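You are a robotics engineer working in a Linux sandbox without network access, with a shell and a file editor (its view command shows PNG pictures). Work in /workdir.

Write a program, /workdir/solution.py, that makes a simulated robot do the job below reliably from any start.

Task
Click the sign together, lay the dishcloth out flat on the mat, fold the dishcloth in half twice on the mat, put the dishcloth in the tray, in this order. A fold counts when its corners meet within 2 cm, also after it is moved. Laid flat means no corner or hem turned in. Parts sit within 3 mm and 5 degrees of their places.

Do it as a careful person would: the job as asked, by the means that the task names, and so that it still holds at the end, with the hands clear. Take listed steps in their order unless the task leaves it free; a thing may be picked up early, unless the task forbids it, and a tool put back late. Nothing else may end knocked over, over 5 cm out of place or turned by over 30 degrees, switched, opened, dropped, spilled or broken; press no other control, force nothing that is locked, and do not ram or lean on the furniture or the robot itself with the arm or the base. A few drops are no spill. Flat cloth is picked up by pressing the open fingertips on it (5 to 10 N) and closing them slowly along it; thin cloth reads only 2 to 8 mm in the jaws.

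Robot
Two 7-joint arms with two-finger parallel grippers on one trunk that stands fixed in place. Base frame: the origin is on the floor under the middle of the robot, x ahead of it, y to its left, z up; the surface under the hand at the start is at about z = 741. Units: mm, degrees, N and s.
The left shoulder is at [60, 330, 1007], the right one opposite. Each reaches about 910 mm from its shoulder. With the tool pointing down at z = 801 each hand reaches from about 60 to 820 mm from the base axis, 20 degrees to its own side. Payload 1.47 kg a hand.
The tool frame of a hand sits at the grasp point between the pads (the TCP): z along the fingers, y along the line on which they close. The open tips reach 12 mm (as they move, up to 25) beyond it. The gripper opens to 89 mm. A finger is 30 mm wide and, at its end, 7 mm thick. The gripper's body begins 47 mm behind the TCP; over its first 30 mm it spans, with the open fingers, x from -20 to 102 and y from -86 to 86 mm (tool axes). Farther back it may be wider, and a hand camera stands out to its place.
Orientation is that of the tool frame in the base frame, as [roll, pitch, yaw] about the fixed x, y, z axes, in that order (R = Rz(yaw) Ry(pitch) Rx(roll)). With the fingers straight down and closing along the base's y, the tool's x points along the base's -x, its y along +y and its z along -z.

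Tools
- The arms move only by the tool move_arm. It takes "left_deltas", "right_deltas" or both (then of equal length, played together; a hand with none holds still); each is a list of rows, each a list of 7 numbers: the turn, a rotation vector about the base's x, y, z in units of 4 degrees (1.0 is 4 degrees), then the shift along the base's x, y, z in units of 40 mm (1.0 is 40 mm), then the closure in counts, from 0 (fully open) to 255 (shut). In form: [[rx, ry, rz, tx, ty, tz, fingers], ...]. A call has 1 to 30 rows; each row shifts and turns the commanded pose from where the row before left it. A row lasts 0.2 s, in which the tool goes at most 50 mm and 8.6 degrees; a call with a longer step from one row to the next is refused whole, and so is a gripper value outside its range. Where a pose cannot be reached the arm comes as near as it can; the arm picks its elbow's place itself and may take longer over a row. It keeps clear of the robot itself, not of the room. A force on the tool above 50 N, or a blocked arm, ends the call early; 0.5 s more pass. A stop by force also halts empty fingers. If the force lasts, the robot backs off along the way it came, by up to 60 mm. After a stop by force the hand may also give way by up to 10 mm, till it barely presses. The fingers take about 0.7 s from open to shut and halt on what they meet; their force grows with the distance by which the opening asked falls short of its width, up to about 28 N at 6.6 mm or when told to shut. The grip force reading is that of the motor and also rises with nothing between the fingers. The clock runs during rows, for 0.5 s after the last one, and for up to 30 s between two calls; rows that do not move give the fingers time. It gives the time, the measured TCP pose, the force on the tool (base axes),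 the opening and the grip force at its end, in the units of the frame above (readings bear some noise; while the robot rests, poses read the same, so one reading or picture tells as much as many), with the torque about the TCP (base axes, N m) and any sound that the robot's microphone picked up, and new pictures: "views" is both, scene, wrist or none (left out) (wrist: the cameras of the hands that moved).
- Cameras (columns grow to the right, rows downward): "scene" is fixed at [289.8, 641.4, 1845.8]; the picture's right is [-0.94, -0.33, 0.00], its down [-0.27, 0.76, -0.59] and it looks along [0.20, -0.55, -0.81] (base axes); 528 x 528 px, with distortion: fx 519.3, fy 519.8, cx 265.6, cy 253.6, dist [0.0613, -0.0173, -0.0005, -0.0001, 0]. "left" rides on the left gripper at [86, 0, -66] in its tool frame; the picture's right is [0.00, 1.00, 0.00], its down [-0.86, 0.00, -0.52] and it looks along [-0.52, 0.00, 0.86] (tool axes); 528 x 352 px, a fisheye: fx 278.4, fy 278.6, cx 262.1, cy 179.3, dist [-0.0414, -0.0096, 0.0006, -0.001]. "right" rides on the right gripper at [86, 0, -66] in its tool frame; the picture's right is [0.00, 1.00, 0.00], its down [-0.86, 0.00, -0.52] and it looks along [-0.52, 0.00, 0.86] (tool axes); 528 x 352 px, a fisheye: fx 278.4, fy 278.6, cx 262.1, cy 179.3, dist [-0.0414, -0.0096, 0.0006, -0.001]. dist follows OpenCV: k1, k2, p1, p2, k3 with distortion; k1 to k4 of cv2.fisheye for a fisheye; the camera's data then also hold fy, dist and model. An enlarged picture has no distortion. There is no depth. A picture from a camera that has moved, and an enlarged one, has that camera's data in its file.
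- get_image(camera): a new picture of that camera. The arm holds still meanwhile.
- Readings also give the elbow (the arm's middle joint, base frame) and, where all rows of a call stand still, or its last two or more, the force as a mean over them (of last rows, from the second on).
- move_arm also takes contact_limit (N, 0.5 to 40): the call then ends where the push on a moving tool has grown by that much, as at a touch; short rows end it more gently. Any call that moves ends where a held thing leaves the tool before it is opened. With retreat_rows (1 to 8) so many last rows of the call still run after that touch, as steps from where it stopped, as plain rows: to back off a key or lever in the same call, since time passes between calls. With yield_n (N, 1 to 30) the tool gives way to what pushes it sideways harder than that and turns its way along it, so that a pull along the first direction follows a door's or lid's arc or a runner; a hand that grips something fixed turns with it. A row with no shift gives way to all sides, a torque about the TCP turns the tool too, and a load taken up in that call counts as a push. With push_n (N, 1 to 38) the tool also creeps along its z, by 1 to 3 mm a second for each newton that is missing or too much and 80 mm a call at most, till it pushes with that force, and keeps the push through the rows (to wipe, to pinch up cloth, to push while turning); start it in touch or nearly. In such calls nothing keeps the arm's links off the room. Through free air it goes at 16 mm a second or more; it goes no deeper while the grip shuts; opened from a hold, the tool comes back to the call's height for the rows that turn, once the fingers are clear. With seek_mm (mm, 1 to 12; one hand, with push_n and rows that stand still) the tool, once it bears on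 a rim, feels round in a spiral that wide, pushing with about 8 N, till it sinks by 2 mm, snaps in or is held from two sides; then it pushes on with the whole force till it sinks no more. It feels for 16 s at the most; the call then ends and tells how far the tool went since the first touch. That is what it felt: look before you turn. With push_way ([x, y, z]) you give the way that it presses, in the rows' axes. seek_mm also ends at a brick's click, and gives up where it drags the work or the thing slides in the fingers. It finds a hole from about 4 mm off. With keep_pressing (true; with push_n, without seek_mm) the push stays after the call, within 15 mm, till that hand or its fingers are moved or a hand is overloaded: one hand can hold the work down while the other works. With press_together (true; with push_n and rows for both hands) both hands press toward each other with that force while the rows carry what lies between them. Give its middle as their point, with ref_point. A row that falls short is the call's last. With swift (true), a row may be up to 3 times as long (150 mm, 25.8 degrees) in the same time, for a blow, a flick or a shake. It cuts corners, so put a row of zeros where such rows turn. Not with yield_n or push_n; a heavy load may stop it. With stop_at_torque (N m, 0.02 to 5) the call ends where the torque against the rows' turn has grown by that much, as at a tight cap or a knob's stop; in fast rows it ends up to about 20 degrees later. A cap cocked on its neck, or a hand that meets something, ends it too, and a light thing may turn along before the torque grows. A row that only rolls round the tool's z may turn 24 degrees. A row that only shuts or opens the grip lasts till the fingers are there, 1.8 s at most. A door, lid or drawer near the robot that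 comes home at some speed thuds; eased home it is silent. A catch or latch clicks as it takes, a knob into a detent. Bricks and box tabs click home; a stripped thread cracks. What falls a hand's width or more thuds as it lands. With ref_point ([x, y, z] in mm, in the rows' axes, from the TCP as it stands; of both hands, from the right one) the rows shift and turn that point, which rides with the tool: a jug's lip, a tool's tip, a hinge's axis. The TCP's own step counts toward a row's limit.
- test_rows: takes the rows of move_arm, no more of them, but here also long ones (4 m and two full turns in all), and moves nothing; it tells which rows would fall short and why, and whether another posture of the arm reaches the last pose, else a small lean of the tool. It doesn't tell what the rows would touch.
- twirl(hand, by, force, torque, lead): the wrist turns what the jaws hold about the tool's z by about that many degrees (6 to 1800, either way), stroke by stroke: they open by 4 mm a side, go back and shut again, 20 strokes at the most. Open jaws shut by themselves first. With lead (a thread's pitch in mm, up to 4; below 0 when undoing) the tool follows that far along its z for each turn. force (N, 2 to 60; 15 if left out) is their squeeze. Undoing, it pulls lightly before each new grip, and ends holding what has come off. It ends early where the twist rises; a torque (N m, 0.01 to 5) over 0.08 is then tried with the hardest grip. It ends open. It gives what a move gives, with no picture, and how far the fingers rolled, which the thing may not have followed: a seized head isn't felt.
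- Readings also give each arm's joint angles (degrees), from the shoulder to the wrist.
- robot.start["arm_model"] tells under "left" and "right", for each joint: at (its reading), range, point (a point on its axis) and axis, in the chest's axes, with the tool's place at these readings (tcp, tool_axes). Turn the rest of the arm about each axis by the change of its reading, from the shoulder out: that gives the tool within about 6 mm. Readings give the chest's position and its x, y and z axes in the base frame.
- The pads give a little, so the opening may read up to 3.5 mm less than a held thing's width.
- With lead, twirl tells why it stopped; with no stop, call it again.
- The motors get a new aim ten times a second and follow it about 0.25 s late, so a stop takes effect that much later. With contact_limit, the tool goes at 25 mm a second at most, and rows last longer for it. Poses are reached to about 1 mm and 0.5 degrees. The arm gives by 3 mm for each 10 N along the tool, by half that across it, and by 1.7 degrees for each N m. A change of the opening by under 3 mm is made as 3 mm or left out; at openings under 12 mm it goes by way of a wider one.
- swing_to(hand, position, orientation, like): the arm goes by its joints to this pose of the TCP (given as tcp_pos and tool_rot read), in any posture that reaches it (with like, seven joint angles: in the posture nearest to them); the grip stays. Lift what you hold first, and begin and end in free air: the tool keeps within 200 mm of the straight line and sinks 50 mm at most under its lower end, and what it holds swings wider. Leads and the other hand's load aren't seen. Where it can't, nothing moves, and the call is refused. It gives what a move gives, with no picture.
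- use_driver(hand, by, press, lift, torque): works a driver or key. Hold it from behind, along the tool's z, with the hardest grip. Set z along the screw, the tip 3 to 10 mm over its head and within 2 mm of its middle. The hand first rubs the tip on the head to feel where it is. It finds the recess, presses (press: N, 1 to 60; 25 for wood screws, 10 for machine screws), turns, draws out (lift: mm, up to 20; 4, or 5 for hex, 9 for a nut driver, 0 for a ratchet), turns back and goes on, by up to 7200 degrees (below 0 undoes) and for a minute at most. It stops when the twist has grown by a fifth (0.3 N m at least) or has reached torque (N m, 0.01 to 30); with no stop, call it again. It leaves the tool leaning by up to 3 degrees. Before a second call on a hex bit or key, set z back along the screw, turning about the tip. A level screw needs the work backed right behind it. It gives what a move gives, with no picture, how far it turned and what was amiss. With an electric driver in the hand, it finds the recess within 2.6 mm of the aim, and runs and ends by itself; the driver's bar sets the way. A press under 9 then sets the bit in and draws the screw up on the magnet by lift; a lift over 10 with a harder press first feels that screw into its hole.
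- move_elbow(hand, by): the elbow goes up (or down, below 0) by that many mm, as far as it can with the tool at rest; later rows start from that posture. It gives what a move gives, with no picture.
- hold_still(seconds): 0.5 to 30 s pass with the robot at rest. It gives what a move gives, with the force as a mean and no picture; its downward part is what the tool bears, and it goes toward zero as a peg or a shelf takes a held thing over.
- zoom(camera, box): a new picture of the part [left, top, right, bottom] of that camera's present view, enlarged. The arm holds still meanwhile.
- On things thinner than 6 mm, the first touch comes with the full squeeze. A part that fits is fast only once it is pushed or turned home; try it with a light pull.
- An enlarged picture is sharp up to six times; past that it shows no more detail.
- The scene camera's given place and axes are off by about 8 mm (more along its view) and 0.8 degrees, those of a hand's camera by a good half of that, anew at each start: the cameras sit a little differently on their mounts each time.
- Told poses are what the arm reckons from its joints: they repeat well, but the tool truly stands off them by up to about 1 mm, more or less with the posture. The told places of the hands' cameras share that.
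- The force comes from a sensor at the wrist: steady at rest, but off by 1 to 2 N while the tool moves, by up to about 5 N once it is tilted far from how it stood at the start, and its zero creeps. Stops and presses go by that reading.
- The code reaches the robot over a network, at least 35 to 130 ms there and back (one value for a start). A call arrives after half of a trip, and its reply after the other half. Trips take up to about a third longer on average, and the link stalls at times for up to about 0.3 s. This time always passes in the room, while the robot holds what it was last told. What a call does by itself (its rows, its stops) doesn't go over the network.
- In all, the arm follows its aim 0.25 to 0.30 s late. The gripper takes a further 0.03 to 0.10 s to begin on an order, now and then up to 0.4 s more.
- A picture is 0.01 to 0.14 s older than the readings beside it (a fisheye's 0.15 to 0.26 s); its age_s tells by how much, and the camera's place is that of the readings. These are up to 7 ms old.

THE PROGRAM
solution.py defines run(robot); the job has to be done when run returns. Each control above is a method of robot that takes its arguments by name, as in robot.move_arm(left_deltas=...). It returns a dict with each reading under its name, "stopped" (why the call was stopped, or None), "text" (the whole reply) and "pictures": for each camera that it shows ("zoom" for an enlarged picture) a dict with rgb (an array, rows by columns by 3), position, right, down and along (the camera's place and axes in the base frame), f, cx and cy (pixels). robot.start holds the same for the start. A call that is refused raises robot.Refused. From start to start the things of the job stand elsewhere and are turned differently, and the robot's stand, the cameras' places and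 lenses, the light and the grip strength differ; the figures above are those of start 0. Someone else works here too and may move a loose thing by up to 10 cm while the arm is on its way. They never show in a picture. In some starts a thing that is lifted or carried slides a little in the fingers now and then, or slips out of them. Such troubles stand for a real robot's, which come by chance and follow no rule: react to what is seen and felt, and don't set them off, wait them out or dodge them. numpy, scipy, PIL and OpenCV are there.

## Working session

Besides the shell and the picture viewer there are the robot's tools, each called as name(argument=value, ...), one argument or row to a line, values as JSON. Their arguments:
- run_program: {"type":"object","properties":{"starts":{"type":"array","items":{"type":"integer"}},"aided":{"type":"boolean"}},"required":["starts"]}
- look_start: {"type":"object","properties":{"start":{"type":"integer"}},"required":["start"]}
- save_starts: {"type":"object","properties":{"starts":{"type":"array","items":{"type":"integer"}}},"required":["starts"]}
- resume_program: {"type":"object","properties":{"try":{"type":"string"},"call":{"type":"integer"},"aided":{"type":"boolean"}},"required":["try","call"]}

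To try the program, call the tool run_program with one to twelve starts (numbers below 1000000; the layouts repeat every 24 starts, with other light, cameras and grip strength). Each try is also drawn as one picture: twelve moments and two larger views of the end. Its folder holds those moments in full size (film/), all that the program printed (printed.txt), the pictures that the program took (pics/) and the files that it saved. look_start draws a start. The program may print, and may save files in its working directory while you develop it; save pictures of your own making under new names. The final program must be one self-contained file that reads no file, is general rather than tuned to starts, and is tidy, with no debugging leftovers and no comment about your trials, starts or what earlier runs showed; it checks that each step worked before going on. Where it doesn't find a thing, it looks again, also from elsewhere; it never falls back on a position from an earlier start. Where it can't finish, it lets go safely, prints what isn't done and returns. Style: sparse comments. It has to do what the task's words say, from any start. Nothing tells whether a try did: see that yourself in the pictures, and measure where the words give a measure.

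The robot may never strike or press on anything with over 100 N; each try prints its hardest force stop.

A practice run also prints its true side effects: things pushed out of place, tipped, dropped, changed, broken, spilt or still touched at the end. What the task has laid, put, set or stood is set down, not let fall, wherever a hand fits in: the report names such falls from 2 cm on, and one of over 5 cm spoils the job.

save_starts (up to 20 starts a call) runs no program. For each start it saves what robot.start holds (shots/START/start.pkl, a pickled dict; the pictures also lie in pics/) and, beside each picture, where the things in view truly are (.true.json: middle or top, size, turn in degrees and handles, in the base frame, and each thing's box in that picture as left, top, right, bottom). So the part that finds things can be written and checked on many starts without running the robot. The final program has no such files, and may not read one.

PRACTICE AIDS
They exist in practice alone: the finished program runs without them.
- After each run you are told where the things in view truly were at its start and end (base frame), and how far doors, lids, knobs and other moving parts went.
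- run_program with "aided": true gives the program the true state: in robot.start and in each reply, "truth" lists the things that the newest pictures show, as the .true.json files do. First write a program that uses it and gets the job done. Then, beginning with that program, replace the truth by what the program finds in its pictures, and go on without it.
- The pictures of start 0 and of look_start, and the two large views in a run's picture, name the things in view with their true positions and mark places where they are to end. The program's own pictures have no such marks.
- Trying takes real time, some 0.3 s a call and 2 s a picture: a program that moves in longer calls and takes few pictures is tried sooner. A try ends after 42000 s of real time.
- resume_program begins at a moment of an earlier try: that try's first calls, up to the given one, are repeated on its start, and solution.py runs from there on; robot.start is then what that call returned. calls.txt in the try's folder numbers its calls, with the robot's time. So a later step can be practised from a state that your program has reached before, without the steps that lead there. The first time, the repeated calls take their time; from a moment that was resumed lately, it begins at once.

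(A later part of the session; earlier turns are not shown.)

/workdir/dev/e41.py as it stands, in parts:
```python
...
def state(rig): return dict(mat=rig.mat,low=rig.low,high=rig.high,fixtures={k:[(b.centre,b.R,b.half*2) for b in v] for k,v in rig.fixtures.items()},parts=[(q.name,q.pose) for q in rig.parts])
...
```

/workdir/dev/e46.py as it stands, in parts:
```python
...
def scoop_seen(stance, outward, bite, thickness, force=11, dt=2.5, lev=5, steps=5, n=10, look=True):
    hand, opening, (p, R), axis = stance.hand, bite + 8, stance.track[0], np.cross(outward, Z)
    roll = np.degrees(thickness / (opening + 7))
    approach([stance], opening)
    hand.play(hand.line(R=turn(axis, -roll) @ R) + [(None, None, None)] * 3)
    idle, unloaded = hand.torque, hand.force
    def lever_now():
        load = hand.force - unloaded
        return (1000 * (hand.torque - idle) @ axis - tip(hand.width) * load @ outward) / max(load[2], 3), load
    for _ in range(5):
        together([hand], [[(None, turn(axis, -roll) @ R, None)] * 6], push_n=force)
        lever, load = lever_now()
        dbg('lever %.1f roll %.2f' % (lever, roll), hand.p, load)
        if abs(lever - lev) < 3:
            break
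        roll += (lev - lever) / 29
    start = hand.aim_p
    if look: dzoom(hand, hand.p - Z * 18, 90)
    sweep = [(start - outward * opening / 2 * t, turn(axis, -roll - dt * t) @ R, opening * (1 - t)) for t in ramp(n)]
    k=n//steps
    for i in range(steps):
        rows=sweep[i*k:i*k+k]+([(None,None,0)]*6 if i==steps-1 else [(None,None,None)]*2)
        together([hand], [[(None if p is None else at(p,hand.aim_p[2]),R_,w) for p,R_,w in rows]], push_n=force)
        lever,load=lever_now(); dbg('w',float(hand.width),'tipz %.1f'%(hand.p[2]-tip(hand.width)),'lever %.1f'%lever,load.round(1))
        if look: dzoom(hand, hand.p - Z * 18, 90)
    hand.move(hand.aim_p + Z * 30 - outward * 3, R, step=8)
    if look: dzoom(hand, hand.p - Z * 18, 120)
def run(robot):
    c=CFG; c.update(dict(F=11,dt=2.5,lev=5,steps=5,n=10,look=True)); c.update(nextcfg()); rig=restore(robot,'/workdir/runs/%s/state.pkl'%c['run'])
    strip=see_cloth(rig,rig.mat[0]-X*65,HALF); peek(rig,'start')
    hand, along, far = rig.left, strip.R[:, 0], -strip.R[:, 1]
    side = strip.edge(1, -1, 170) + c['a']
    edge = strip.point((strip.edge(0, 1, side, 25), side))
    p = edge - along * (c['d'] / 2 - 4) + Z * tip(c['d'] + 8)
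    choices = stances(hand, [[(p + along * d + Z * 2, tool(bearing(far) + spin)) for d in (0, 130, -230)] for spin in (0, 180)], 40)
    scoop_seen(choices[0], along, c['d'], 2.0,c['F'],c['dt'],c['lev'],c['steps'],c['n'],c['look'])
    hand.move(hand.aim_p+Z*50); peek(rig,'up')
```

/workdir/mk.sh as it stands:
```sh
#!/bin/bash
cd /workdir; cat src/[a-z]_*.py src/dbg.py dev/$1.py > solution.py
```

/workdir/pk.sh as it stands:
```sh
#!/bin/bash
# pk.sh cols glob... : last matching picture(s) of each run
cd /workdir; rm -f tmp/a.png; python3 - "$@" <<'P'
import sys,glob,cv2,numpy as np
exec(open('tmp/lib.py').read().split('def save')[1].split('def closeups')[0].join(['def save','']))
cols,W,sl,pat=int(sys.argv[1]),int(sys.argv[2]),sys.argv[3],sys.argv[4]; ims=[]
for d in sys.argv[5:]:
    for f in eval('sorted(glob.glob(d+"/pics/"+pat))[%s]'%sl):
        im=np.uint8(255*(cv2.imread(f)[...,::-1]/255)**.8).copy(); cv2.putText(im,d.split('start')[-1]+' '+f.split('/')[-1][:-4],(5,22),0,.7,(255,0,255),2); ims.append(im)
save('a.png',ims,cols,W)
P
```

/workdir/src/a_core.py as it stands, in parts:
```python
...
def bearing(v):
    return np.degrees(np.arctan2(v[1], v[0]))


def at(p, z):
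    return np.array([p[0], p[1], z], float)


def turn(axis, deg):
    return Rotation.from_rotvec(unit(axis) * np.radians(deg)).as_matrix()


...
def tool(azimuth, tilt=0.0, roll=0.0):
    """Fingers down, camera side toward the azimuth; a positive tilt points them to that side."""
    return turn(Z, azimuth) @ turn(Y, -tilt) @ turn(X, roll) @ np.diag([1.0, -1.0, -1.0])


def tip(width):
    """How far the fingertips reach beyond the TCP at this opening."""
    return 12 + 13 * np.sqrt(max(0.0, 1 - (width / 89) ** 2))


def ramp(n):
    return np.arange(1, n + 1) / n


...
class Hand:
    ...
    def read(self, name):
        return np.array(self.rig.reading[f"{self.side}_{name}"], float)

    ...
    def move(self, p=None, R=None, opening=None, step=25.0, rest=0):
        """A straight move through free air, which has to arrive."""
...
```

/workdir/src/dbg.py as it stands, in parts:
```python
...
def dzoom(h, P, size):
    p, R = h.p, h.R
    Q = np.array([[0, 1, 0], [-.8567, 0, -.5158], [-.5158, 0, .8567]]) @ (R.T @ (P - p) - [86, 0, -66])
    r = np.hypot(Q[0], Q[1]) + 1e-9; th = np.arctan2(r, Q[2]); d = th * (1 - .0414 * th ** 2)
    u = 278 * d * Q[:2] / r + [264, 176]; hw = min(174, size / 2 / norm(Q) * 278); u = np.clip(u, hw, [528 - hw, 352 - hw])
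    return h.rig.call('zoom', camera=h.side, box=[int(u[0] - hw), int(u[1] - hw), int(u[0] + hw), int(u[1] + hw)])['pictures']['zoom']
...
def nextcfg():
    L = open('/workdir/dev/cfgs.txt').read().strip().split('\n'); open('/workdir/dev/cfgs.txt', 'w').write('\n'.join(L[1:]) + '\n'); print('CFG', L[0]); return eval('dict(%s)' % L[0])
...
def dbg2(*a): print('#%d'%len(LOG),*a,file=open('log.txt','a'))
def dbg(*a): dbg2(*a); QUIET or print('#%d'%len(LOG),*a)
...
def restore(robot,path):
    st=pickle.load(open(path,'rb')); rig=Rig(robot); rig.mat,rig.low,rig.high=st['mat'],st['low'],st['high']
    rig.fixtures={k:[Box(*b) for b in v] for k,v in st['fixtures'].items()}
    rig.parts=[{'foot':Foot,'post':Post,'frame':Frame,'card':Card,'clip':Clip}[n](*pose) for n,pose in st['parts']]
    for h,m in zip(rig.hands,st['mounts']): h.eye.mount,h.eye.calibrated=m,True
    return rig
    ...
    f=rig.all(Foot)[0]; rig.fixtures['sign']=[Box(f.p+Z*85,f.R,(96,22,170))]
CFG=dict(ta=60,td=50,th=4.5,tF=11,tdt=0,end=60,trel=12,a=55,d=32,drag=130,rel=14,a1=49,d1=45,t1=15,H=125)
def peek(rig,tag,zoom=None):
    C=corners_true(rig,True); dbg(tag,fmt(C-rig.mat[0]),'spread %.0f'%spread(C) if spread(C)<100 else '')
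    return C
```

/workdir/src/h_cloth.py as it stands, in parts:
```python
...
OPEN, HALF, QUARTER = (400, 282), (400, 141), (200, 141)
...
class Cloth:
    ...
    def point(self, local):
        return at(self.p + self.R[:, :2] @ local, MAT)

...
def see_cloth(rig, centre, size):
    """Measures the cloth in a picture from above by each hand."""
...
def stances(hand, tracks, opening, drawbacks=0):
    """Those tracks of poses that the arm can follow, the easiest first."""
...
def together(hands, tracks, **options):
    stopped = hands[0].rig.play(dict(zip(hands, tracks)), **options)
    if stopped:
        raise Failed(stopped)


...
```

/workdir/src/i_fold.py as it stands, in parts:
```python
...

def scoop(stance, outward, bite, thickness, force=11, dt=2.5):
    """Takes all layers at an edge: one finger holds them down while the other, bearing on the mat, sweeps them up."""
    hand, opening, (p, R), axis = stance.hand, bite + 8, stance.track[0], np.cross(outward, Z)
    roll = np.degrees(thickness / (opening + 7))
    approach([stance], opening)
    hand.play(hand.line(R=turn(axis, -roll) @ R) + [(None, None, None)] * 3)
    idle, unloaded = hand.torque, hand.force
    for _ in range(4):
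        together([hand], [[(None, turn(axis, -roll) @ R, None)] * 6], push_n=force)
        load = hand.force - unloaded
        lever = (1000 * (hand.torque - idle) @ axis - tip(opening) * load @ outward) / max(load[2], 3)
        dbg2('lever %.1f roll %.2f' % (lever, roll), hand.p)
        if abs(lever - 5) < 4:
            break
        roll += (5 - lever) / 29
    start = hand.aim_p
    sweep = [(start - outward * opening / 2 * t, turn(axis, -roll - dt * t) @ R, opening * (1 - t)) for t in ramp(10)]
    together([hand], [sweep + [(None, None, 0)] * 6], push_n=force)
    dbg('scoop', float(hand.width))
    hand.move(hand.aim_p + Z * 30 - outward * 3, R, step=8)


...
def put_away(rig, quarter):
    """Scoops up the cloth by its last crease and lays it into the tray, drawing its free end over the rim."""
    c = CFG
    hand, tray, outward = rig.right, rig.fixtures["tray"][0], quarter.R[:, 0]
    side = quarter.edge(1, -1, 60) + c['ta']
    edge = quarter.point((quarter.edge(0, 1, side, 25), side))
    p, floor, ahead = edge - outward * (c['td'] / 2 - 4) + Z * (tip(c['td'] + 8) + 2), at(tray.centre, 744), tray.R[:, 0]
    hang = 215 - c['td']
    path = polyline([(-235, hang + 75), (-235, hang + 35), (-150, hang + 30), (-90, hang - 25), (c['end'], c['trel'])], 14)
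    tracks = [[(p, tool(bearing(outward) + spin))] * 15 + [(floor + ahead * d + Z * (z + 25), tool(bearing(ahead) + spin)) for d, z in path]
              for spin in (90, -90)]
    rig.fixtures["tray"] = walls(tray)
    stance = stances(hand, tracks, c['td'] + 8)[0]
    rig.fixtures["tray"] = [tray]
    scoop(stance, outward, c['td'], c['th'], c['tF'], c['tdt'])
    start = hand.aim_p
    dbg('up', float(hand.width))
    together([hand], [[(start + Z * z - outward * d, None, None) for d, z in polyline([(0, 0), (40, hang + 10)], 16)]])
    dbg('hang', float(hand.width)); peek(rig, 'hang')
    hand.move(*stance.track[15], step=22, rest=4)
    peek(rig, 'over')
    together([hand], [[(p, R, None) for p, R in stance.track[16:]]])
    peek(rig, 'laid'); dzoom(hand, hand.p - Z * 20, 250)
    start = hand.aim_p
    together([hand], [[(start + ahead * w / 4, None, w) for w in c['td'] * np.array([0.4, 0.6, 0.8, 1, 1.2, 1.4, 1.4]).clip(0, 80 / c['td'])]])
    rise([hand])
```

View /workdir/tmp/a.png

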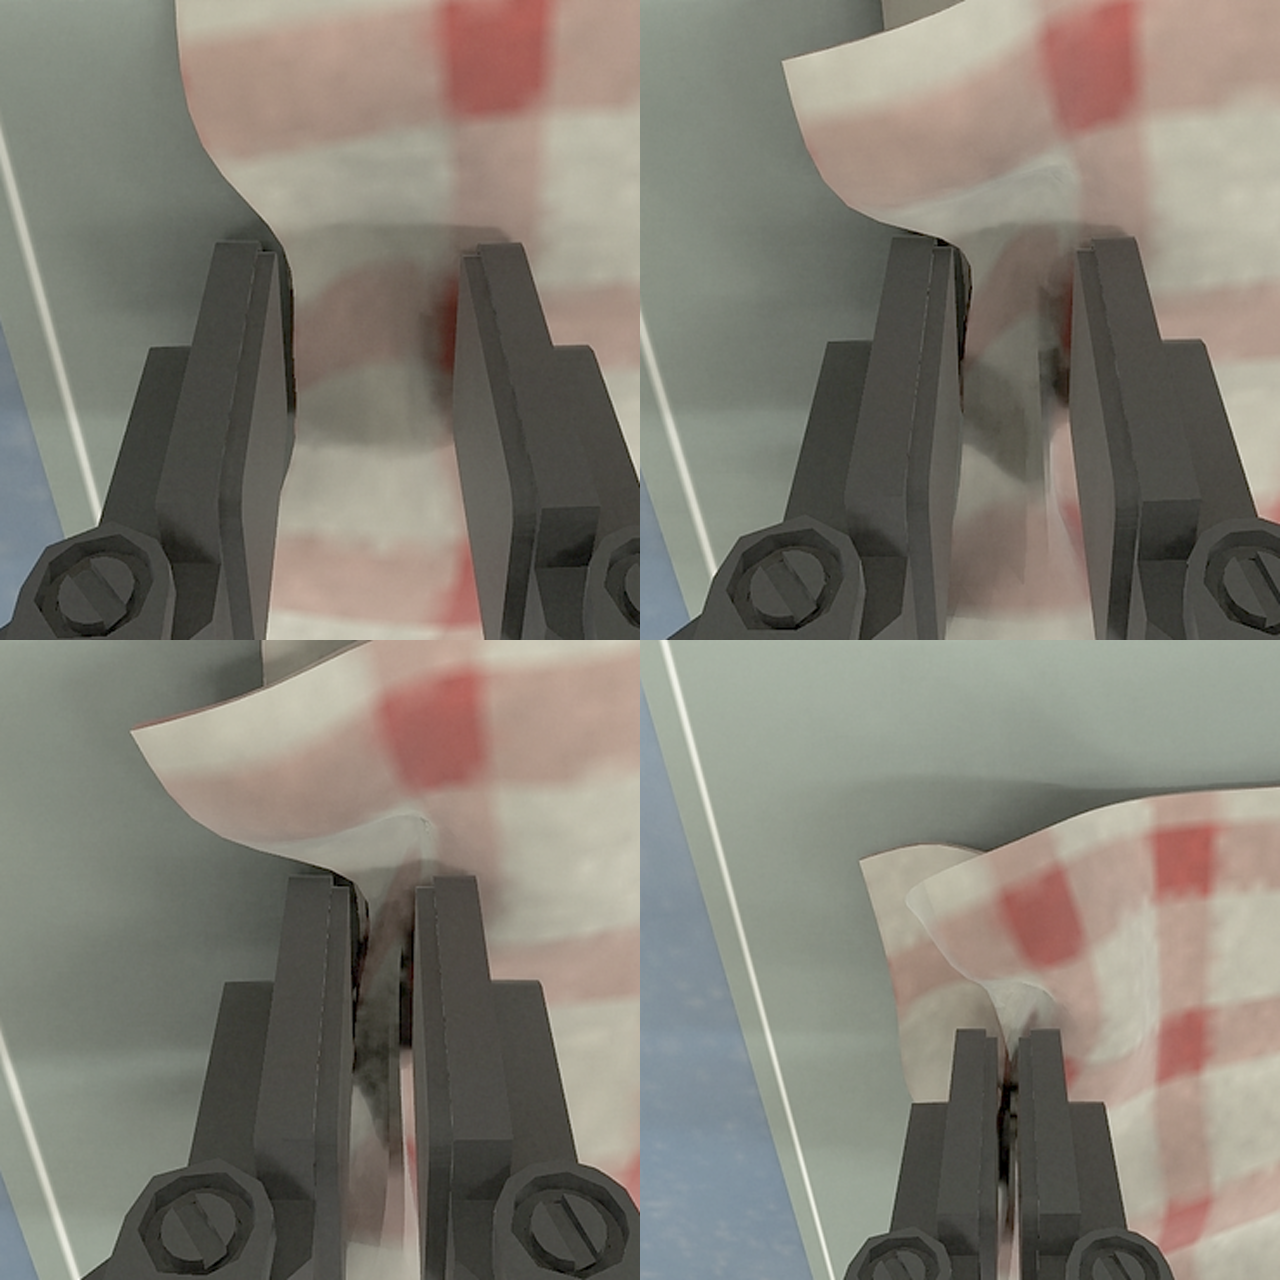

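```bash
cd /workdir && for r in 032 033 034 035 037; do echo == $r; grep -v "^ *\[" runs/${r}_start12/printed.txt | sed 's/ F \[.*\] w / w /; s/ q \[.*//' | cut -c1-150 | head -14; tail -1 runs/${r}_start12/printed.txt | cut -c1-100; done; printf "run='066_start33',d=50,steps=1,look=False\nrun='066_start33',d=42,steps=1,look=False\n" > dev/cfgs.txt
```

```text
== 032
CFG d=44,a=55,t0=2.7,F=11,lev=5,k=1,dt=2.5
start t 69.9 cloth [[462, -256, 743], [465, -249, 744], [477, 151, 743], [477, 147, 742]] 0.54 760.0 w 88.7 88.7 {}
 t 74.1 left [421.0, 134.4, 770.8] [177.4, -0.1, -1.8] w 52.0 0.0
 t 75.9 left [421.3, 134.0, 764.5] [177.8, 0.0, -1.7] w 52.7 2.8
lever 24.807017109144567 t0 2.7
 t 77.5 left [421.5, 133.7, 764.5] [178.0, 0.0, -2.0] w 52.7 2.3
lever 15.168324351848733 t0 2.204824572271386
 t 79.2 left [421.6, 133.6, 764.4] [178.2, 0.0, -2.0] w 52.7 1.7
lever 8.199046756118658 t0 1.9506164634751677
 t 80.9 left [423.7, 122.3, 766.8] [177.3, -0.1, -1.7] w 25.2 2.1
 t 83.8 left [421.2, 106.7, 767.1] [175.4, -0.4, -1.8] w 7.5 9.1
 t 85.5 left [418.0, 106.7, 801.6] [-179.8, 0.0, -2.1] w 6.5 6.6
up t 85.5 cloth [[462, -251, 743], [465, -245, 744], [470, 118, 786], [468, 122, 783]] 0.49 795.0 w 6.5 88.7 {}
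 t 87.8 left [416.4, 66.5, 912.1] [-179.8, 0.0, -2.1] w 6.5 6.5
up t 87.8 cloth [[463, -240, 743], [467, -234, 744], [469, 77, 896], [467, 81, 893]] 0.42 905.0 w 6.
== 033
CFG Lh=356,y0=130,k=1.1,a=55,d=44,rel=9
hang t 93.6 cloth [[477, 239, 741], [471, 240, 744], [475, 246, 1120], [474, 250, 1117]] 0.07 1129.0 w 6.5 88.7 {}
laid t 99.5 cloth [[469, 209, 741], [476, 191, 741], [463, -76, 900], [462, -72, 897]] 0.38 909.0 w 6.5 88.7 {}
ye 95.15216663050842 y2 -192.60000000000002 dx -3.5894448043988376
end t 105.5 cloth [[469, 209, 741], [476, 191, 741], [466, 172, 761], [464, 176, 757]] 0.26 768.0 w 6.5 88.7 {}
done t 110.8 cloth [[469, 209, 741], [476, 191, 741], [467, 187, 748], [464, 192, 745]] 0.27 764.0 w 88.7 88.7 {}
 [-5.   -2.75  1.25]] 23.173260452512935
== 034
CFG d=28,rel=12,t1=15,H=125
s t 85.5 cloth [[462, -251, 743], [465, -245, 744], [470, 118, 786], [468, 121, 783]] 0.49 795.0 w 6.5 88.7 {}
 t 89.0 left [413.7, -59.3, 914.6] [-172.8, 0.2, -1.8] w 6.5 6.7
mid t 89.0 cloth [[462, -251, 743], [466, -245, 744], [466, -48, 898], [465, -44, 895]] 0.31 907.0 w 6.5 88.7 {}
 t 92.6 left [409.8, -225.8, 779.0] [-165.3, 0.0, -1.8] w 6.5 6.6
end t 92.6 cloth [[462, -251, 743], [465, -245, 744], [464, -215, 764], [463, -212, 761]] 0.25 776.0 w 6.5 88.7 {}
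done t 96.9 cloth [[462, -251, 742], [466, -244, 743], [458, -275, 743], [461, -259, 757]] 0.29 772.0 w 88.4 88.7 {}
 [ -0.75  -1.75  10.75]] 32.01562118716424
== 035
CFG a=55,d=32,d1=36,rel=14,t1=15,H=125
start t 69.9 cloth [[462, -256, 743], [465, -249, 744], [477, 151, 743], [477, 147, 742]] 0.54 760.0 w 88.7 88.7 {}
lever 6.5 t0 2.44 z 766.1
 t 79.8 left [423.4, 120.0, 767.3] [175.1, -0.2, -1.7] w 7.5 18.3
s t 81.3 cloth [[462, -253, 743], [466, -246, 744], [474, 127, 777], [471, 132, 773]] 0.5 786.0 w 7.5 88.7 {}
 t 87.7 left [408.0, -219.1, 773.9] [-165.0, -0.1, -1.9] w 7.1 17.7
end t 87.7 cloth [[457, -247, 744], [461, -240, 745], [459, -211, 755], [461, -210, 751]] 0.25 771.0 w 7.1 88.7 {}
done t 92.9 cloth [[457, -247, 742], [461, -240, 744], [446, -263, 742], [455, -251, 757]] 0.28 761.0 w 88.7 88.7 {}
 [  0.25  -0.75  10.75]] 27.53179979587241
== 037
CFG a=55,a1=48,d=32,d1=45,rel=14,t1=15,H=125
start t 69.9 cloth [[462, -256, 743], [465, -249, 744], [477, 151, 743], [477, 147, 742]] 0.54 760.0 w 88.7 88.7 {}
lever 6.5 t0 2.44 z 766.1
 t 79.8 left [423.4, 120.0, 767.3] [175.1, -0.2, -1.7] w 7.5 18.3
s t 83.9 cloth [[477, -121, 743], [481, -114, 744], [478, 257, 786], [475, 261, 782]] 0.49 795.0 w 7.5 88.7 {}
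 t 90.3 left [429.3, -78.0, 774.0] [-165.1, 0.1, -2.0] w 7.1 17.4
end t 90.3 cloth [[472, -107, 743], [475, -100, 744], [483, -66, 755], [483, -65, 753]] 0.26 769.0 w 7.1 88.7 {}
done t 95.6 cloth [[472, -107, 743], [475, -100, 744], [478, -117, 744], [482, -103, 755]] 0.28 764.0 w 88.7 88.7 {}
 [  5.25   3.75   8.5 ]] 18.24828759089466
```

resume_program(
  try="066_start33",
  call=156,
  aided=true,
)

```text
start 33: the program ran to its end; ended at 310 s after 28 calls; force stops 0; side effects: show towel is still touched; picture: runs/072_start33/film.png
truly, at the start (base frame, mm): card frame middle [617.0, -348.0, 769.0], turned 26.0 degrees; offer card middle [626.0, 85.0, 778.0], turned -78.0 degrees; header clip middle [719.0, 137.0, 755.0], turned -104.0 degrees; sign post middle [661.0, -264.0, 749.0], turned -124.0 degrees; sign post middle [740.0, -372.0, 749.0], turned -28.0 degrees; dishcloth middle [470.0, 277.0, 741.0], its own corners [[259.0, 416.0, 741.0], [270.0, 134.0, 741.0], [672.0, 145.0, 741.0], [661.0, 426.0, 741.0]], 100% lying open; mat top [440.0, -150.0, 741.0], turned -90.0 degrees; show tray top [560.0, -562.0, 744.0], turned -90.0 degrees; tray middle [560.0, -562.0, 771.0], turned -90.0 degrees
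truly, at the end (base frame, mm): card frame middle [617.0, -348.0, 769.0], turned 26.0 degrees; offer card middle [626.0, 85.0, 778.0], turned -78.0 degrees; header clip middle [719.0, 137.0, 755.0], turned -104.0 degrees; sign post middle [661.0, -264.0, 749.0], turned -124.0 degrees; sign post middle [740.0, -372.0, 749.0], turned -28.0 degrees; dishcloth middle [389.0, -133.0, 765.0], its own corners [[444.0, -336.0, 743.0], [447.0, -325.0, 744.0], [454.0, 15.0, 829.0], [452.0, 17.0, 824.0]], 45% lying open; mat top [440.0, -150.0, 741.0], turned -90.0 degrees; show tray top [560.0, -562.0, 744.0], turned -90.0 degrees; card block middle [625.0, 85.0, 750.0], turned -78.0 degrees; sign foot middle [665.0, -50.0, 752.0], turned -90.0 degrees; tray middle [560.0, -562.0, 771.0], turned -90.0 degrees; leaflet middle [859.0, -50.0, 873.0], turned -90.0 degrees
CFG run='066_start33',d=50,steps=1,look=False
#14 start [[3,-208,2],[5,-198,3],[17,200,2],[18,195,1]] 
#21 lever 18.0 roll 1.76 [405.9  33.1 763. ] [-3.7  1.1 11.3]
#22 lever 16.6 roll 1.31 [405.9  33.  763. ] [-3.5  0.7 11. ]
#23 lever 5.8 roll 0.92 [406.1  32.1 762.8] [-2.3  0.4 10. ]
#24 w 5.7 tipz 742.5 lever -2.5 [ 2.   1.5 10.6]
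#28 up [[4,-188,2],[7,-177,3],[14,163,88],[12,165,83]]
```

resume_program(
  try="066_start33",
  call=156,
  aided=true,
)

```text
start 33: the program ran to its end; ended at 310 s after 29 calls; force stops 0; side effects: show towel is still touched; picture: runs/073_start33/film.png
truly, at the start (base frame, mm): card frame middle [617.0, -348.0, 769.0], turned 26.0 degrees; offer card middle [626.0, 85.0, 778.0], turned -78.0 degrees; header clip middle [719.0, 137.0, 755.0], turned -104.0 degrees; sign post middle [661.0, -264.0, 749.0], turned -124.0 degrees; sign post middle [740.0, -372.0, 749.0], turned -28.0 degrees; dishcloth middle [470.0, 277.0, 741.0], its own corners [[259.0, 416.0, 741.0], [270.0, 134.0, 741.0], [672.0, 145.0, 741.0], [661.0, 426.0, 741.0]], 100% lying open; mat top [440.0, -150.0, 741.0], turned -90.0 degrees; show tray top [560.0, -562.0, 744.0], turned -90.0 degrees; tray middle [560.0, -562.0, 771.0], turned -90.0 degrees
truly, at the end (base frame, mm): card frame middle [617.0, -348.0, 769.0], turned 26.0 degrees; offer card middle [626.0, 85.0, 778.0], turned -78.0 degrees; header clip middle [719.0, 137.0, 755.0], turned -104.0 degrees; sign post middle [661.0, -264.0, 749.0], turned -124.0 degrees; sign post middle [740.0, -372.0, 749.0], turned -28.0 degrees; dishcloth middle [391.0, -133.0, 763.0], its own corners [[444.0, -338.0, 743.0], [446.0, -329.0, 744.0], [450.0, 17.0, 838.0], [445.0, 10.0, 829.0]], 47% lying open; mat top [440.0, -150.0, 741.0], turned -90.0 degrees; show tray top [560.0, -562.0, 744.0], turned -90.0 degrees; card block middle [625.0, 85.0, 750.0], turned -78.0 degrees; sign foot middle [665.0, -50.0, 752.0], turned -90.0 degrees; tray middle [560.0, -562.0, 771.0], turned -90.0 degrees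; leaflet middle [859.0, -50.0, 873.0], turned -90.0 degrees
CFG run='066_start33',d=42,steps=1,look=False
#14 start [[3,-208,2],[5,-198,3],[17,200,2],[18,195,1]] 
#21 lever 8.5 roll 2.01 [406.1  37.1 764.6] [-3.   2.4 11. ]
#22 lever 8.5 roll 1.89 [406.1  37.1 764.6] [-3.   2.5 10.9]
#23 lever 10.4 roll 1.77 [406.1  37.1 764.6] [-3.1  2.4 11. ]
#24 lever 7.5 roll 1.58 [406.1  37.1 764.6] [-2.8  2.2 10.5]
#25 w 6.8 tipz 741.9 lever -6.7 [ 0.   2.9 10.7]
#29 up [[4,-190,2],[6,-181,3],[10,165,97],[5,158,88]]
```

```bash
cd /workdir && python3 - <<'E'
s=open('src/i_fold.py').read()
s=s.replace('''rig.fixtures["tray"][0], quarter.R[:, 0]
    side = quarter.edge(1, -1, 60) + c['ta']
    edge = quarter.point((quarter.edge(0, 1, side, 25), side))''','''rig.fixtures["tray"][0], -quarter.R[:, 0]
    side = quarter.edge(1, -1, -60) + c['ta']
    edge = quarter.point((quarter.edge(0, -1, side, 25), side))''')
s=s.replace("dbg2('lever %.1f roll %.2f' % (lever, roll), hand.p)","dbg2('lever %.1f roll %.2f' % (lever, roll), hand.p)")
s=s.replace("    for _ in range(4):\n        together([hand], [[(None, turn(axis, -roll)","    for _ in range(5):\n        together([hand], [[(None, turn(axis, -roll)")
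open('src/i_fold.py','w').write(s)
E
./mk.sh e45; printf "run='066_start28',td=56,ta=50,th=4.5,tdt=2\nrun='066_start28',td=72,ta=50,th=4.5,tdt=2\n" > dev/cfgs.txt
```

```text
(no output)
```

resume_program(
  try="066_start28",
  call=197,
  aided=true,
)

```text
start 28: the program ran to its end; ended at 428 s after 36 calls; force stops 0; side effects: none; picture: runs/074_start28/film.png
truly, at the start (base frame, mm): card frame middle [619.0, -209.0, 769.0], turned 18.0 degrees; offer card middle [644.0, 78.0, 778.0], turned -92.0 degrees; header clip middle [706.0, 148.0, 755.0], turned 96.0 degrees; sign post middle [659.0, -328.0, 749.0], turned 115.0 degrees; sign post middle [742.0, -320.0, 749.0], turned -153.0 degrees; dishcloth middle [402.0, 270.0, 739.0], its own corners [[249.0, 472.0, 741.0], [223.0, 204.0, 671.0], [547.0, 77.0, 742.0], [631.0, 345.0, 741.0]], 100% lying open; mat top [440.0, -150.0, 741.0], turned -90.0 degrees; show tray top [490.0, -585.0, 744.0], turned -92.0 degrees; card block middle [642.0, 78.0, 750.0], turned -92.0 degrees; sign foot middle [665.0, -50.0, 752.0], turned -90.0 degrees
truly, at the end (base frame, mm): card frame middle [620.0, -209.0, 769.0], turned 18.0 degrees; offer card middle [644.0, 78.0, 778.0], turned -92.0 degrees; header clip middle [706.0, 148.0, 755.0], turned 96.0 degrees; sign post middle [659.0, -328.0, 749.0], turned 115.0 degrees; sign post middle [742.0, -320.0, 749.0], turned -153.0 degrees; dishcloth middle [494.0, -596.0, 752.0], its own corners [[561.0, -540.0, 747.0], [582.0, -544.0, 747.0], [592.0, -544.0, 748.0], [594.0, -548.0, 759.0]], 25% lying open; mat top [440.0, -150.0, 741.0], turned -90.0 degrees; show tray top [490.0, -585.0, 744.0], turned -92.0 degrees; tray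 middle [490.0, -585.0, 771.0], turned -92.0 degrees
CFG run='066_start28',td=56,ta=50,th=4.5,tdt=2
#13 start [[22,-58,2],[24,-52,3],[26,-66,6],[28,-57,12]] spread 14
#19 scoop 8.0
#21 up 3.8
#22 hang 3.8
#23 hang [[26,25,199],[28,24,218],[18,19,212],[16,29,235]] spread 38
#25 over [[-179,-381,218],[-177,-379,238],[-175,-388,230],[-179,-393,253]] spread 37
#27 laid [[116,-392,10],[117,-389,29],[119,-398,21],[117,-404,45]] spread 37
#36 done [[121,-392,6],[142,-396,6],[152,-396,7],[154,-400,18]] spread 36
```

resume_program(
  try="066_start28",
  call=197,
  aided=true,
)

```text
start 28: the program ran to its end; ended at 429 s after 37 calls; force stops 0; side effects: none; picture: runs/075_start28/film.png
truly, at the start (base frame, mm): card frame middle [619.0, -209.0, 769.0], turned 18.0 degrees; offer card middle [644.0, 78.0, 778.0], turned -92.0 degrees; header clip middle [706.0, 148.0, 755.0], turned 96.0 degrees; sign post middle [659.0, -328.0, 749.0], turned 115.0 degrees; sign post middle [742.0, -320.0, 749.0], turned -153.0 degrees; dishcloth middle [402.0, 270.0, 739.0], its own corners [[249.0, 472.0, 741.0], [223.0, 204.0, 671.0], [547.0, 77.0, 742.0], [631.0, 345.0, 741.0]], 100% lying open; mat top [440.0, -150.0, 741.0], turned -90.0 degrees; show tray top [490.0, -585.0, 744.0], turned -92.0 degrees; card block middle [642.0, 78.0, 750.0], turned -92.0 degrees; sign foot middle [665.0, -50.0, 752.0], turned -90.0 degrees
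truly, at the end (base frame, mm): card frame middle [620.0, -209.0, 769.0], turned 18.0 degrees; offer card middle [644.0, 78.0, 778.0], turned -92.0 degrees; header clip middle [706.0, 148.0, 755.0], turned 96.0 degrees; sign post middle [659.0, -328.0, 749.0], turned 115.0 degrees; sign post middle [742.0, -320.0, 749.0], turned -153.0 degrees; dishcloth middle [506.0, -600.0, 751.0], its own corners [[590.0, -551.0, 745.0], [584.0, -543.0, 756.0], [593.0, -542.0, 747.0], [593.0, -541.0, 759.0]], 26% lying open; mat top [440.0, -150.0, 741.0], turned -90.0 degrees; show tray top [490.0, -585.0, 744.0], turned -92.0 degrees; tray middle [490.0, -585.0, 771.0], turned -92.0 degrees
CFG run='066_start28',td=72,ta=50,th=4.5,tdt=2
#13 start [[22,-58,2],[24,-52,3],[26,-66,6],[28,-57,12]] spread 14
#20 scoop 8.0
#22 up 6.4
#23 hang 6.4
#24 hang [[21,40,183],[20,41,192],[22,34,188],[20,40,218]] spread 35
#26 over [[-176,-387,203],[-177,-388,213],[-174,-384,211],[-177,-387,236]] spread 33
#28 laid [[121,-396,13],[119,-398,23],[122,-394,21],[118,-397,46]] spread 33
#37 done [[150,-403,4],[144,-395,15],[153,-394,6],[153,-393,18]] spread 17
```

```bash
cd /workdir && rm -f tmp/a.png; ./pk.sh 2 1100 "-2:" "*_zoom.png" runs/074_start28 runs/075_start28; cat runs/074_start28/log.txt runs/075_start28/log.txt | grep lever
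```

```text
#18 lever 8.8 roll 3.63 [ 421.1 -191.8  762.5]
#18 lever 17.8 roll 2.96 [ 421.5 -184.6  757.5]
#19 lever 6.6 roll 2.52 [ 421.6 -184.6  757.5]
```

View /workdir/tmp/a.png

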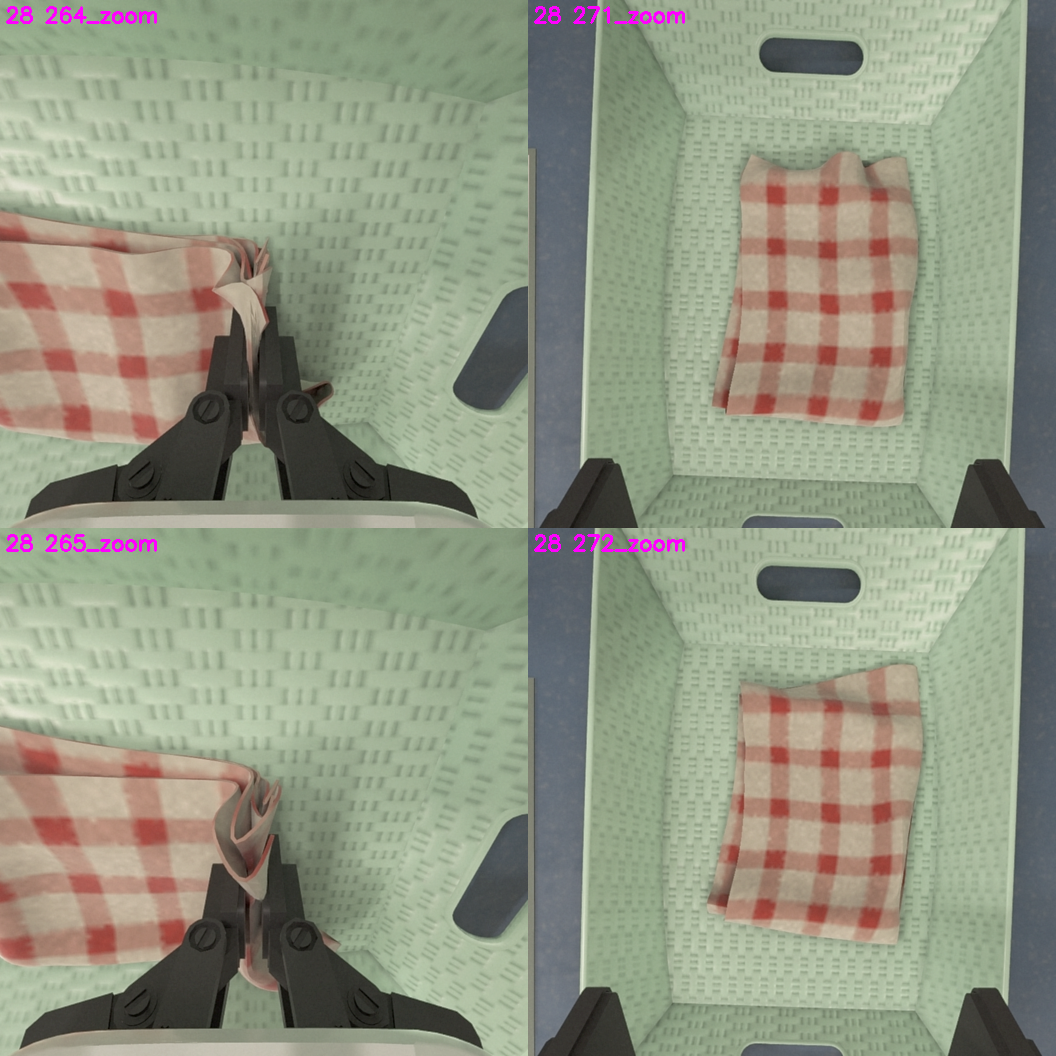

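```bash
cd /workdir && python3 - <<'E'
s=open('dev/e46.py').read()
s=s[:s.index('def run(')]+'''def run(robot):
    c=CFG; c.update(dict(F=11,dt=2,lev=5,steps=5,n=10,look=True,th=4.5)); c.update(nextcfg()); rig=restore(robot,'/workdir/runs/%s/state.pkl'%c['run'])
    q=see_cloth(rig,rig.mat[0]-X*65,QUARTER); peek(rig,'start')
    hand,outward=rig.right,-q.R[:,0]
    side = q.edge(1, -1, -60) + c['a']
    edge = q.point((q.edge(0, -1, side, 25), side))
    p = edge - outward * (c['d'] / 2 - 4) + Z * (tip(c['d'] + 8)+2)
    choices = stances(hand, [[(p, tool(bearing(outward) + 90))]*2], 40)
    scoop_seen(choices[0], outward, c['d'], c['th'],c['F'],c['dt'],c['lev'],c['steps'],c['n'],c['look'])
    hand.move(hand.aim_p+Z*50); peek(rig,'up'); dzoom(hand, hand.p - Z * 18, 120)
'''
s=s.replace("dzoom(hand, hand.p - Z * 18, 90)","dzoom(hand, at(hand.p,755)+hand.R[:,0]*20, 110)")
open('dev/e47.py','w').write(s)
E
./mk.sh e47; printf "run='066_start28',d=72,a=35\n" > dev/cfgs.txt
```

```text
(no output)
```

resume_program(
  try="066_start28",
  call=197,
  aided=true,
)

```text
start 28: the program ran to its end; ended at 416 s after 39 calls; force stops 0; side effects: show towel is still touched; picture: runs/076_start28/film.png
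truly, at the start (base frame, mm): card frame middle [619.0, -209.0, 769.0], turned 18.0 degrees; offer card middle [644.0, 78.0, 778.0], turned -92.0 degrees; header clip middle [706.0, 148.0, 755.0], turned 96.0 degrees; sign post middle [659.0, -328.0, 749.0], turned 115.0 degrees; sign post middle [742.0, -320.0, 749.0], turned -153.0 degrees; dishcloth middle [402.0, 270.0, 739.0], its own corners [[249.0, 472.0, 741.0], [223.0, 204.0, 671.0], [547.0, 77.0, 742.0], [631.0, 345.0, 741.0]], 100% lying open; mat top [440.0, -150.0, 741.0], turned -90.0 degrees; show tray top [490.0, -585.0, 744.0], turned -92.0 degrees; card block middle [642.0, 78.0, 750.0], turned -92.0 degrees; sign foot middle [665.0, -50.0, 752.0], turned -90.0 degrees
truly, at the end (base frame, mm): card frame middle [620.0, -209.0, 769.0], turned 18.0 degrees; offer card middle [644.0, 78.0, 778.0], turned -92.0 degrees; header clip middle [706.0, 148.0, 755.0], turned 96.0 degrees; sign post middle [659.0, -328.0, 749.0], turned 115.0 degrees; sign post middle [742.0, -320.0, 749.0], turned -153.0 degrees; dishcloth middle [406.0, -112.0, 782.0], its own corners [[470.0, -195.0, 754.0], [462.0, -143.0, 831.0], [465.0, -146.0, 826.0], [467.0, -150.0, 844.0]], 22% lying open; mat top [440.0, -150.0, 741.0], turned -90.0 degrees; show tray top [490.0, -585.0, 744.0], turned -92.0 degrees; sign foot middle [665.0, -50.0, 752.0], turned -90.0 degrees; card block middle [642.0, 78.0, 750.0], turned -92.0 degrees; leaflet middle [859.0, 28.0, 873.0], turned -92.0 degrees
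CFG run='066_start28',d=72,a=35
#13 start [[22,-58,2],[24,-52,3],[26,-66,6],[28,-57,12]] spread 14
#18 lever 11.9 roll 2.96 [ 436.  -183.9  758. ] [-3.3 -0.8  9.8]
#19 lever 14.9 roll 2.73 [ 436.  -183.7  757.9] [-2.8 -1.5 11. ]
#20 lever 1.2 roll 2.38 [ 436.  -183.4  757.9] [-2.8 -0.5  9.3]
#21 lever 1.0 roll 2.51 [ 436.  -183.4  757.9] [-2.8 -0.6  9.5]
#22 lever 6.7 roll 2.65 [ 435.9 -183.3  758. ] [-3.5 -0.3 11.2]
#24 w 65.6 tipz 741.5 lever 19.3 [ 0.3 -4.5 11.2]
#26 w 48.6 tipz 743.0 lever 14.3 [ 1.5 -4.6 10.1]
#28 w 31.4 tipz 742.9 lever -1.5 [ 1.3 -2.6  8.8]
#30 w 14.7 tipz 744.3 lever -7.1 [ 0.2 -0.6  9.1]
#32 w 10.9 tipz 744.0 lever -9.4 [ 0.2 -2.9 10.9]
#38 up [[30,-47,13],[22,5,90],[25,2,85],[27,-2,103]]
```

```bash
cd /workdir && rm -f tmp/a.png; ./pk.sh 4 1700 "-8:" "*_zoom.png" $(ls -d runs/* | tail -1)
```

```text
(no output)
```

View /workdir/tmp/a.png

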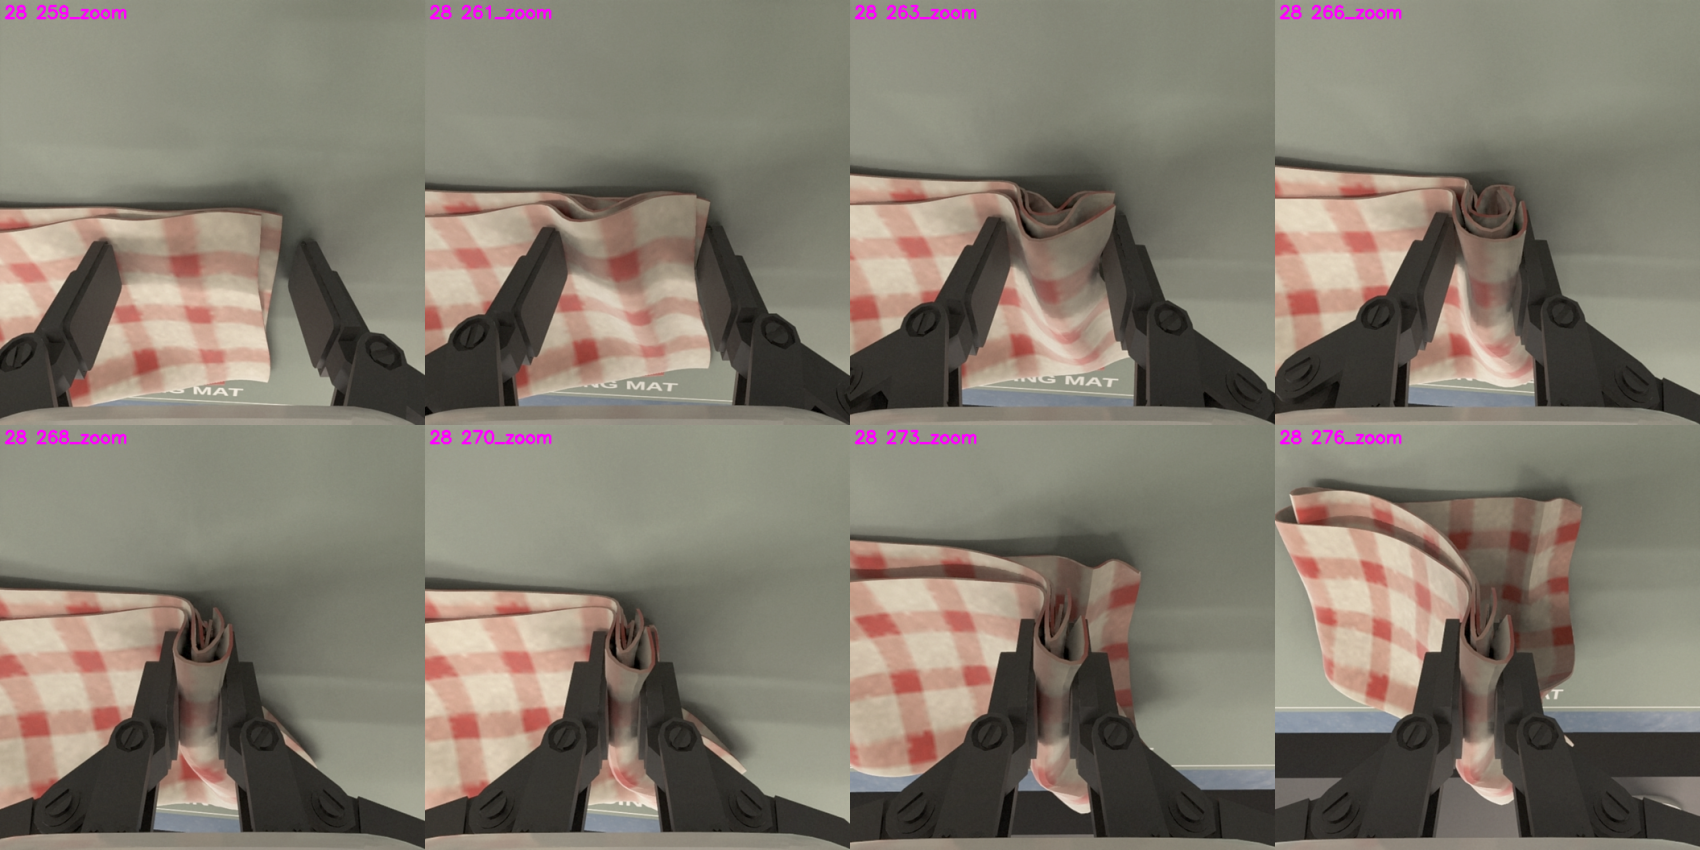

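```bash
cd /workdir && python3 - <<'E'
s=open('src/i_fold.py').read()
s=s.replace("def scoop(stance, outward, bite, thickness, force=11, dt=2.5):","def scoop(stance, outward, bite, thickness, force=11, dt=2.5, n=10, shut=0):")
s=s.replace("""    sweep = [(start - outward * opening / 2 * t, turn(axis, -roll - dt * t) @ R, opening * (1 - t)) for t in ramp(10)]
    together([hand], [sweep + [(None, None, 0)] * 6], push_n=force)""","""    sweep = [(start - outward * opening / 2 * t, turn(axis, -roll - dt * t) @ R, max(shut, opening * (1 - t))) for t in ramp(n)]
    together([hand], [sweep + [(None, None, shut)] * CFG['wait']], push_n=force)""")
s=s.replace("c['tF'], c['tdt'])","c['tF'], c['tdt'], c['tn'], c['shut'])")
s=s.replace("; peek(rig, 'hang')","").replace("    peek(rig, 'over')\n","")
s=s.replace("for w in c['td'] * np.array([0.4, 0.6, 0.8, 1, 1.2, 1.4, 1.4]).clip(0, 80 / c['td'])","for w in (25, 40, 55, 70, 85, 85, 85)")
open('src/i_fold.py','w').write(s)
s=open('src/dbg.py').read()
s=s.replace("CFG=dict(ta=60,td=50,th=4.5,tF=11,tdt=0,end=60,trel=12,","CFG=dict(run='066_start28',ta=60,td=72,th=4.2,tF=11,tdt=2,end=60,trel=22,tn=10,shut=0,wait=6,")
open('src/dbg.py','w').write(s)
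E
./mk.sh e45; printf "ta=105\nta=70,td=78,shut=11,tn=6,wait=3\nta=95,td=62,shut=11\n" > dev/cfgs.txt
```

```text
(no output)
```

resume_program(
  try="066_start28",
  call=197,
  aided=true,
)

```text
start 28: the program ran to its end; ended at 429 s after 36 calls; force stops 0; side effects: none; picture: runs/077_start28/film.png
truly, at the start (base frame, mm): card frame middle [619.0, -209.0, 769.0], turned 18.0 degrees; offer card middle [644.0, 78.0, 778.0], turned -92.0 degrees; header clip middle [706.0, 148.0, 755.0], turned 96.0 degrees; sign post middle [659.0, -328.0, 749.0], turned 115.0 degrees; sign post middle [742.0, -320.0, 749.0], turned -153.0 degrees; dishcloth middle [402.0, 270.0, 739.0], its own corners [[249.0, 472.0, 741.0], [223.0, 204.0, 671.0], [547.0, 77.0, 742.0], [631.0, 345.0, 741.0]], 100% lying open; mat top [440.0, -150.0, 741.0], turned -90.0 degrees; show tray top [490.0, -585.0, 744.0], turned -92.0 degrees; card block middle [642.0, 78.0, 750.0], turned -92.0 degrees; sign foot middle [665.0, -50.0, 752.0], turned -90.0 degrees
truly, at the end (base frame, mm): card frame middle [620.0, -209.0, 769.0], turned 18.0 degrees; offer card middle [644.0, 78.0, 778.0], turned -92.0 degrees; header clip middle [706.0, 148.0, 755.0], turned 96.0 degrees; sign post middle [659.0, -328.0, 749.0], turned 115.0 degrees; sign post middle [742.0, -320.0, 749.0], turned -153.0 degrees; dishcloth middle [509.0, -552.0, 749.0], its own corners [[605.0, -499.0, 745.0], [600.0, -494.0, 747.0], [613.0, -493.0, 750.0], [611.0, -490.0, 751.0]], 27% lying open; mat top [440.0, -150.0, 741.0], turned -90.0 degrees; show tray top [490.0, -585.0, 744.0], turned -92.0 degrees; tray middle [490.0, -585.0, 771.0], turned -92.0 degrees
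CFG ta=105
#13 start [[22,-58,2],[24,-52,3],[26,-66,6],[28,-57,12]] spread 14
#21 scoop 8.3
#23 up 7.0
#24 hang 7.0
#27 laid [[156,-371,11],[149,-368,15],[155,-374,12],[156,-377,25]] spread 15
#36 done [[165,-351,4],[160,-346,6],[173,-345,9],[171,-342,10]] spread 13
```

resume_program(
  try="066_start28",
  call=197,
  aided=true,
)

```text
start 28: the program ran to its end; ended at 429 s after 36 calls; force stops 0; side effects: none; picture: runs/078_start28/film.png
truly, at the start (base frame, mm): card frame middle [619.0, -209.0, 769.0], turned 18.0 degrees; offer card middle [644.0, 78.0, 778.0], turned -92.0 degrees; header clip middle [706.0, 148.0, 755.0], turned 96.0 degrees; sign post middle [659.0, -328.0, 749.0], turned 115.0 degrees; sign post middle [742.0, -320.0, 749.0], turned -153.0 degrees; dishcloth middle [402.0, 270.0, 739.0], its own corners [[249.0, 472.0, 741.0], [223.0, 204.0, 671.0], [547.0, 77.0, 742.0], [631.0, 345.0, 741.0]], 100% lying open; mat top [440.0, -150.0, 741.0], turned -90.0 degrees; show tray top [490.0, -585.0, 744.0], turned -92.0 degrees; card block middle [642.0, 78.0, 750.0], turned -92.0 degrees; sign foot middle [665.0, -50.0, 752.0], turned -90.0 degrees
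truly, at the end (base frame, mm): card frame middle [620.0, -209.0, 769.0], turned 18.0 degrees; offer card middle [644.0, 78.0, 778.0], turned -92.0 degrees; header clip middle [706.0, 148.0, 755.0], turned 96.0 degrees; sign post middle [659.0, -328.0, 749.0], turned 115.0 degrees; sign post middle [742.0, -320.0, 749.0], turned -153.0 degrees; dishcloth middle [406.0, -577.0, 760.0], its own corners [[268.0, -522.0, 760.0], [226.0, -559.0, 741.0], [481.0, -478.0, 760.0], [610.0, -545.0, 745.0]], 46% lying open; mat top [440.0, -150.0, 741.0], turned -90.0 degrees; show tray top [490.0, -585.0, 744.0], turned -92.0 degrees; tray middle [490.0, -585.0, 771.0], turned -92.0 degrees
CFG ta=70,td=78,shut=11,tn=6,wait=3
#13 start [[22,-58,2],[24,-52,3],[26,-66,6],[28,-57,12]] spread 14
#21 scoop 13.4
#23 up 12.5
#24 hang 12.5
#27 laid [[-174,-371,15],[-217,-408,0],[35,-330,20],[126,-378,53]] 
#36 done [[-172,-374,19],[-214,-411,0],[41,-330,19],[170,-397,4]]
```

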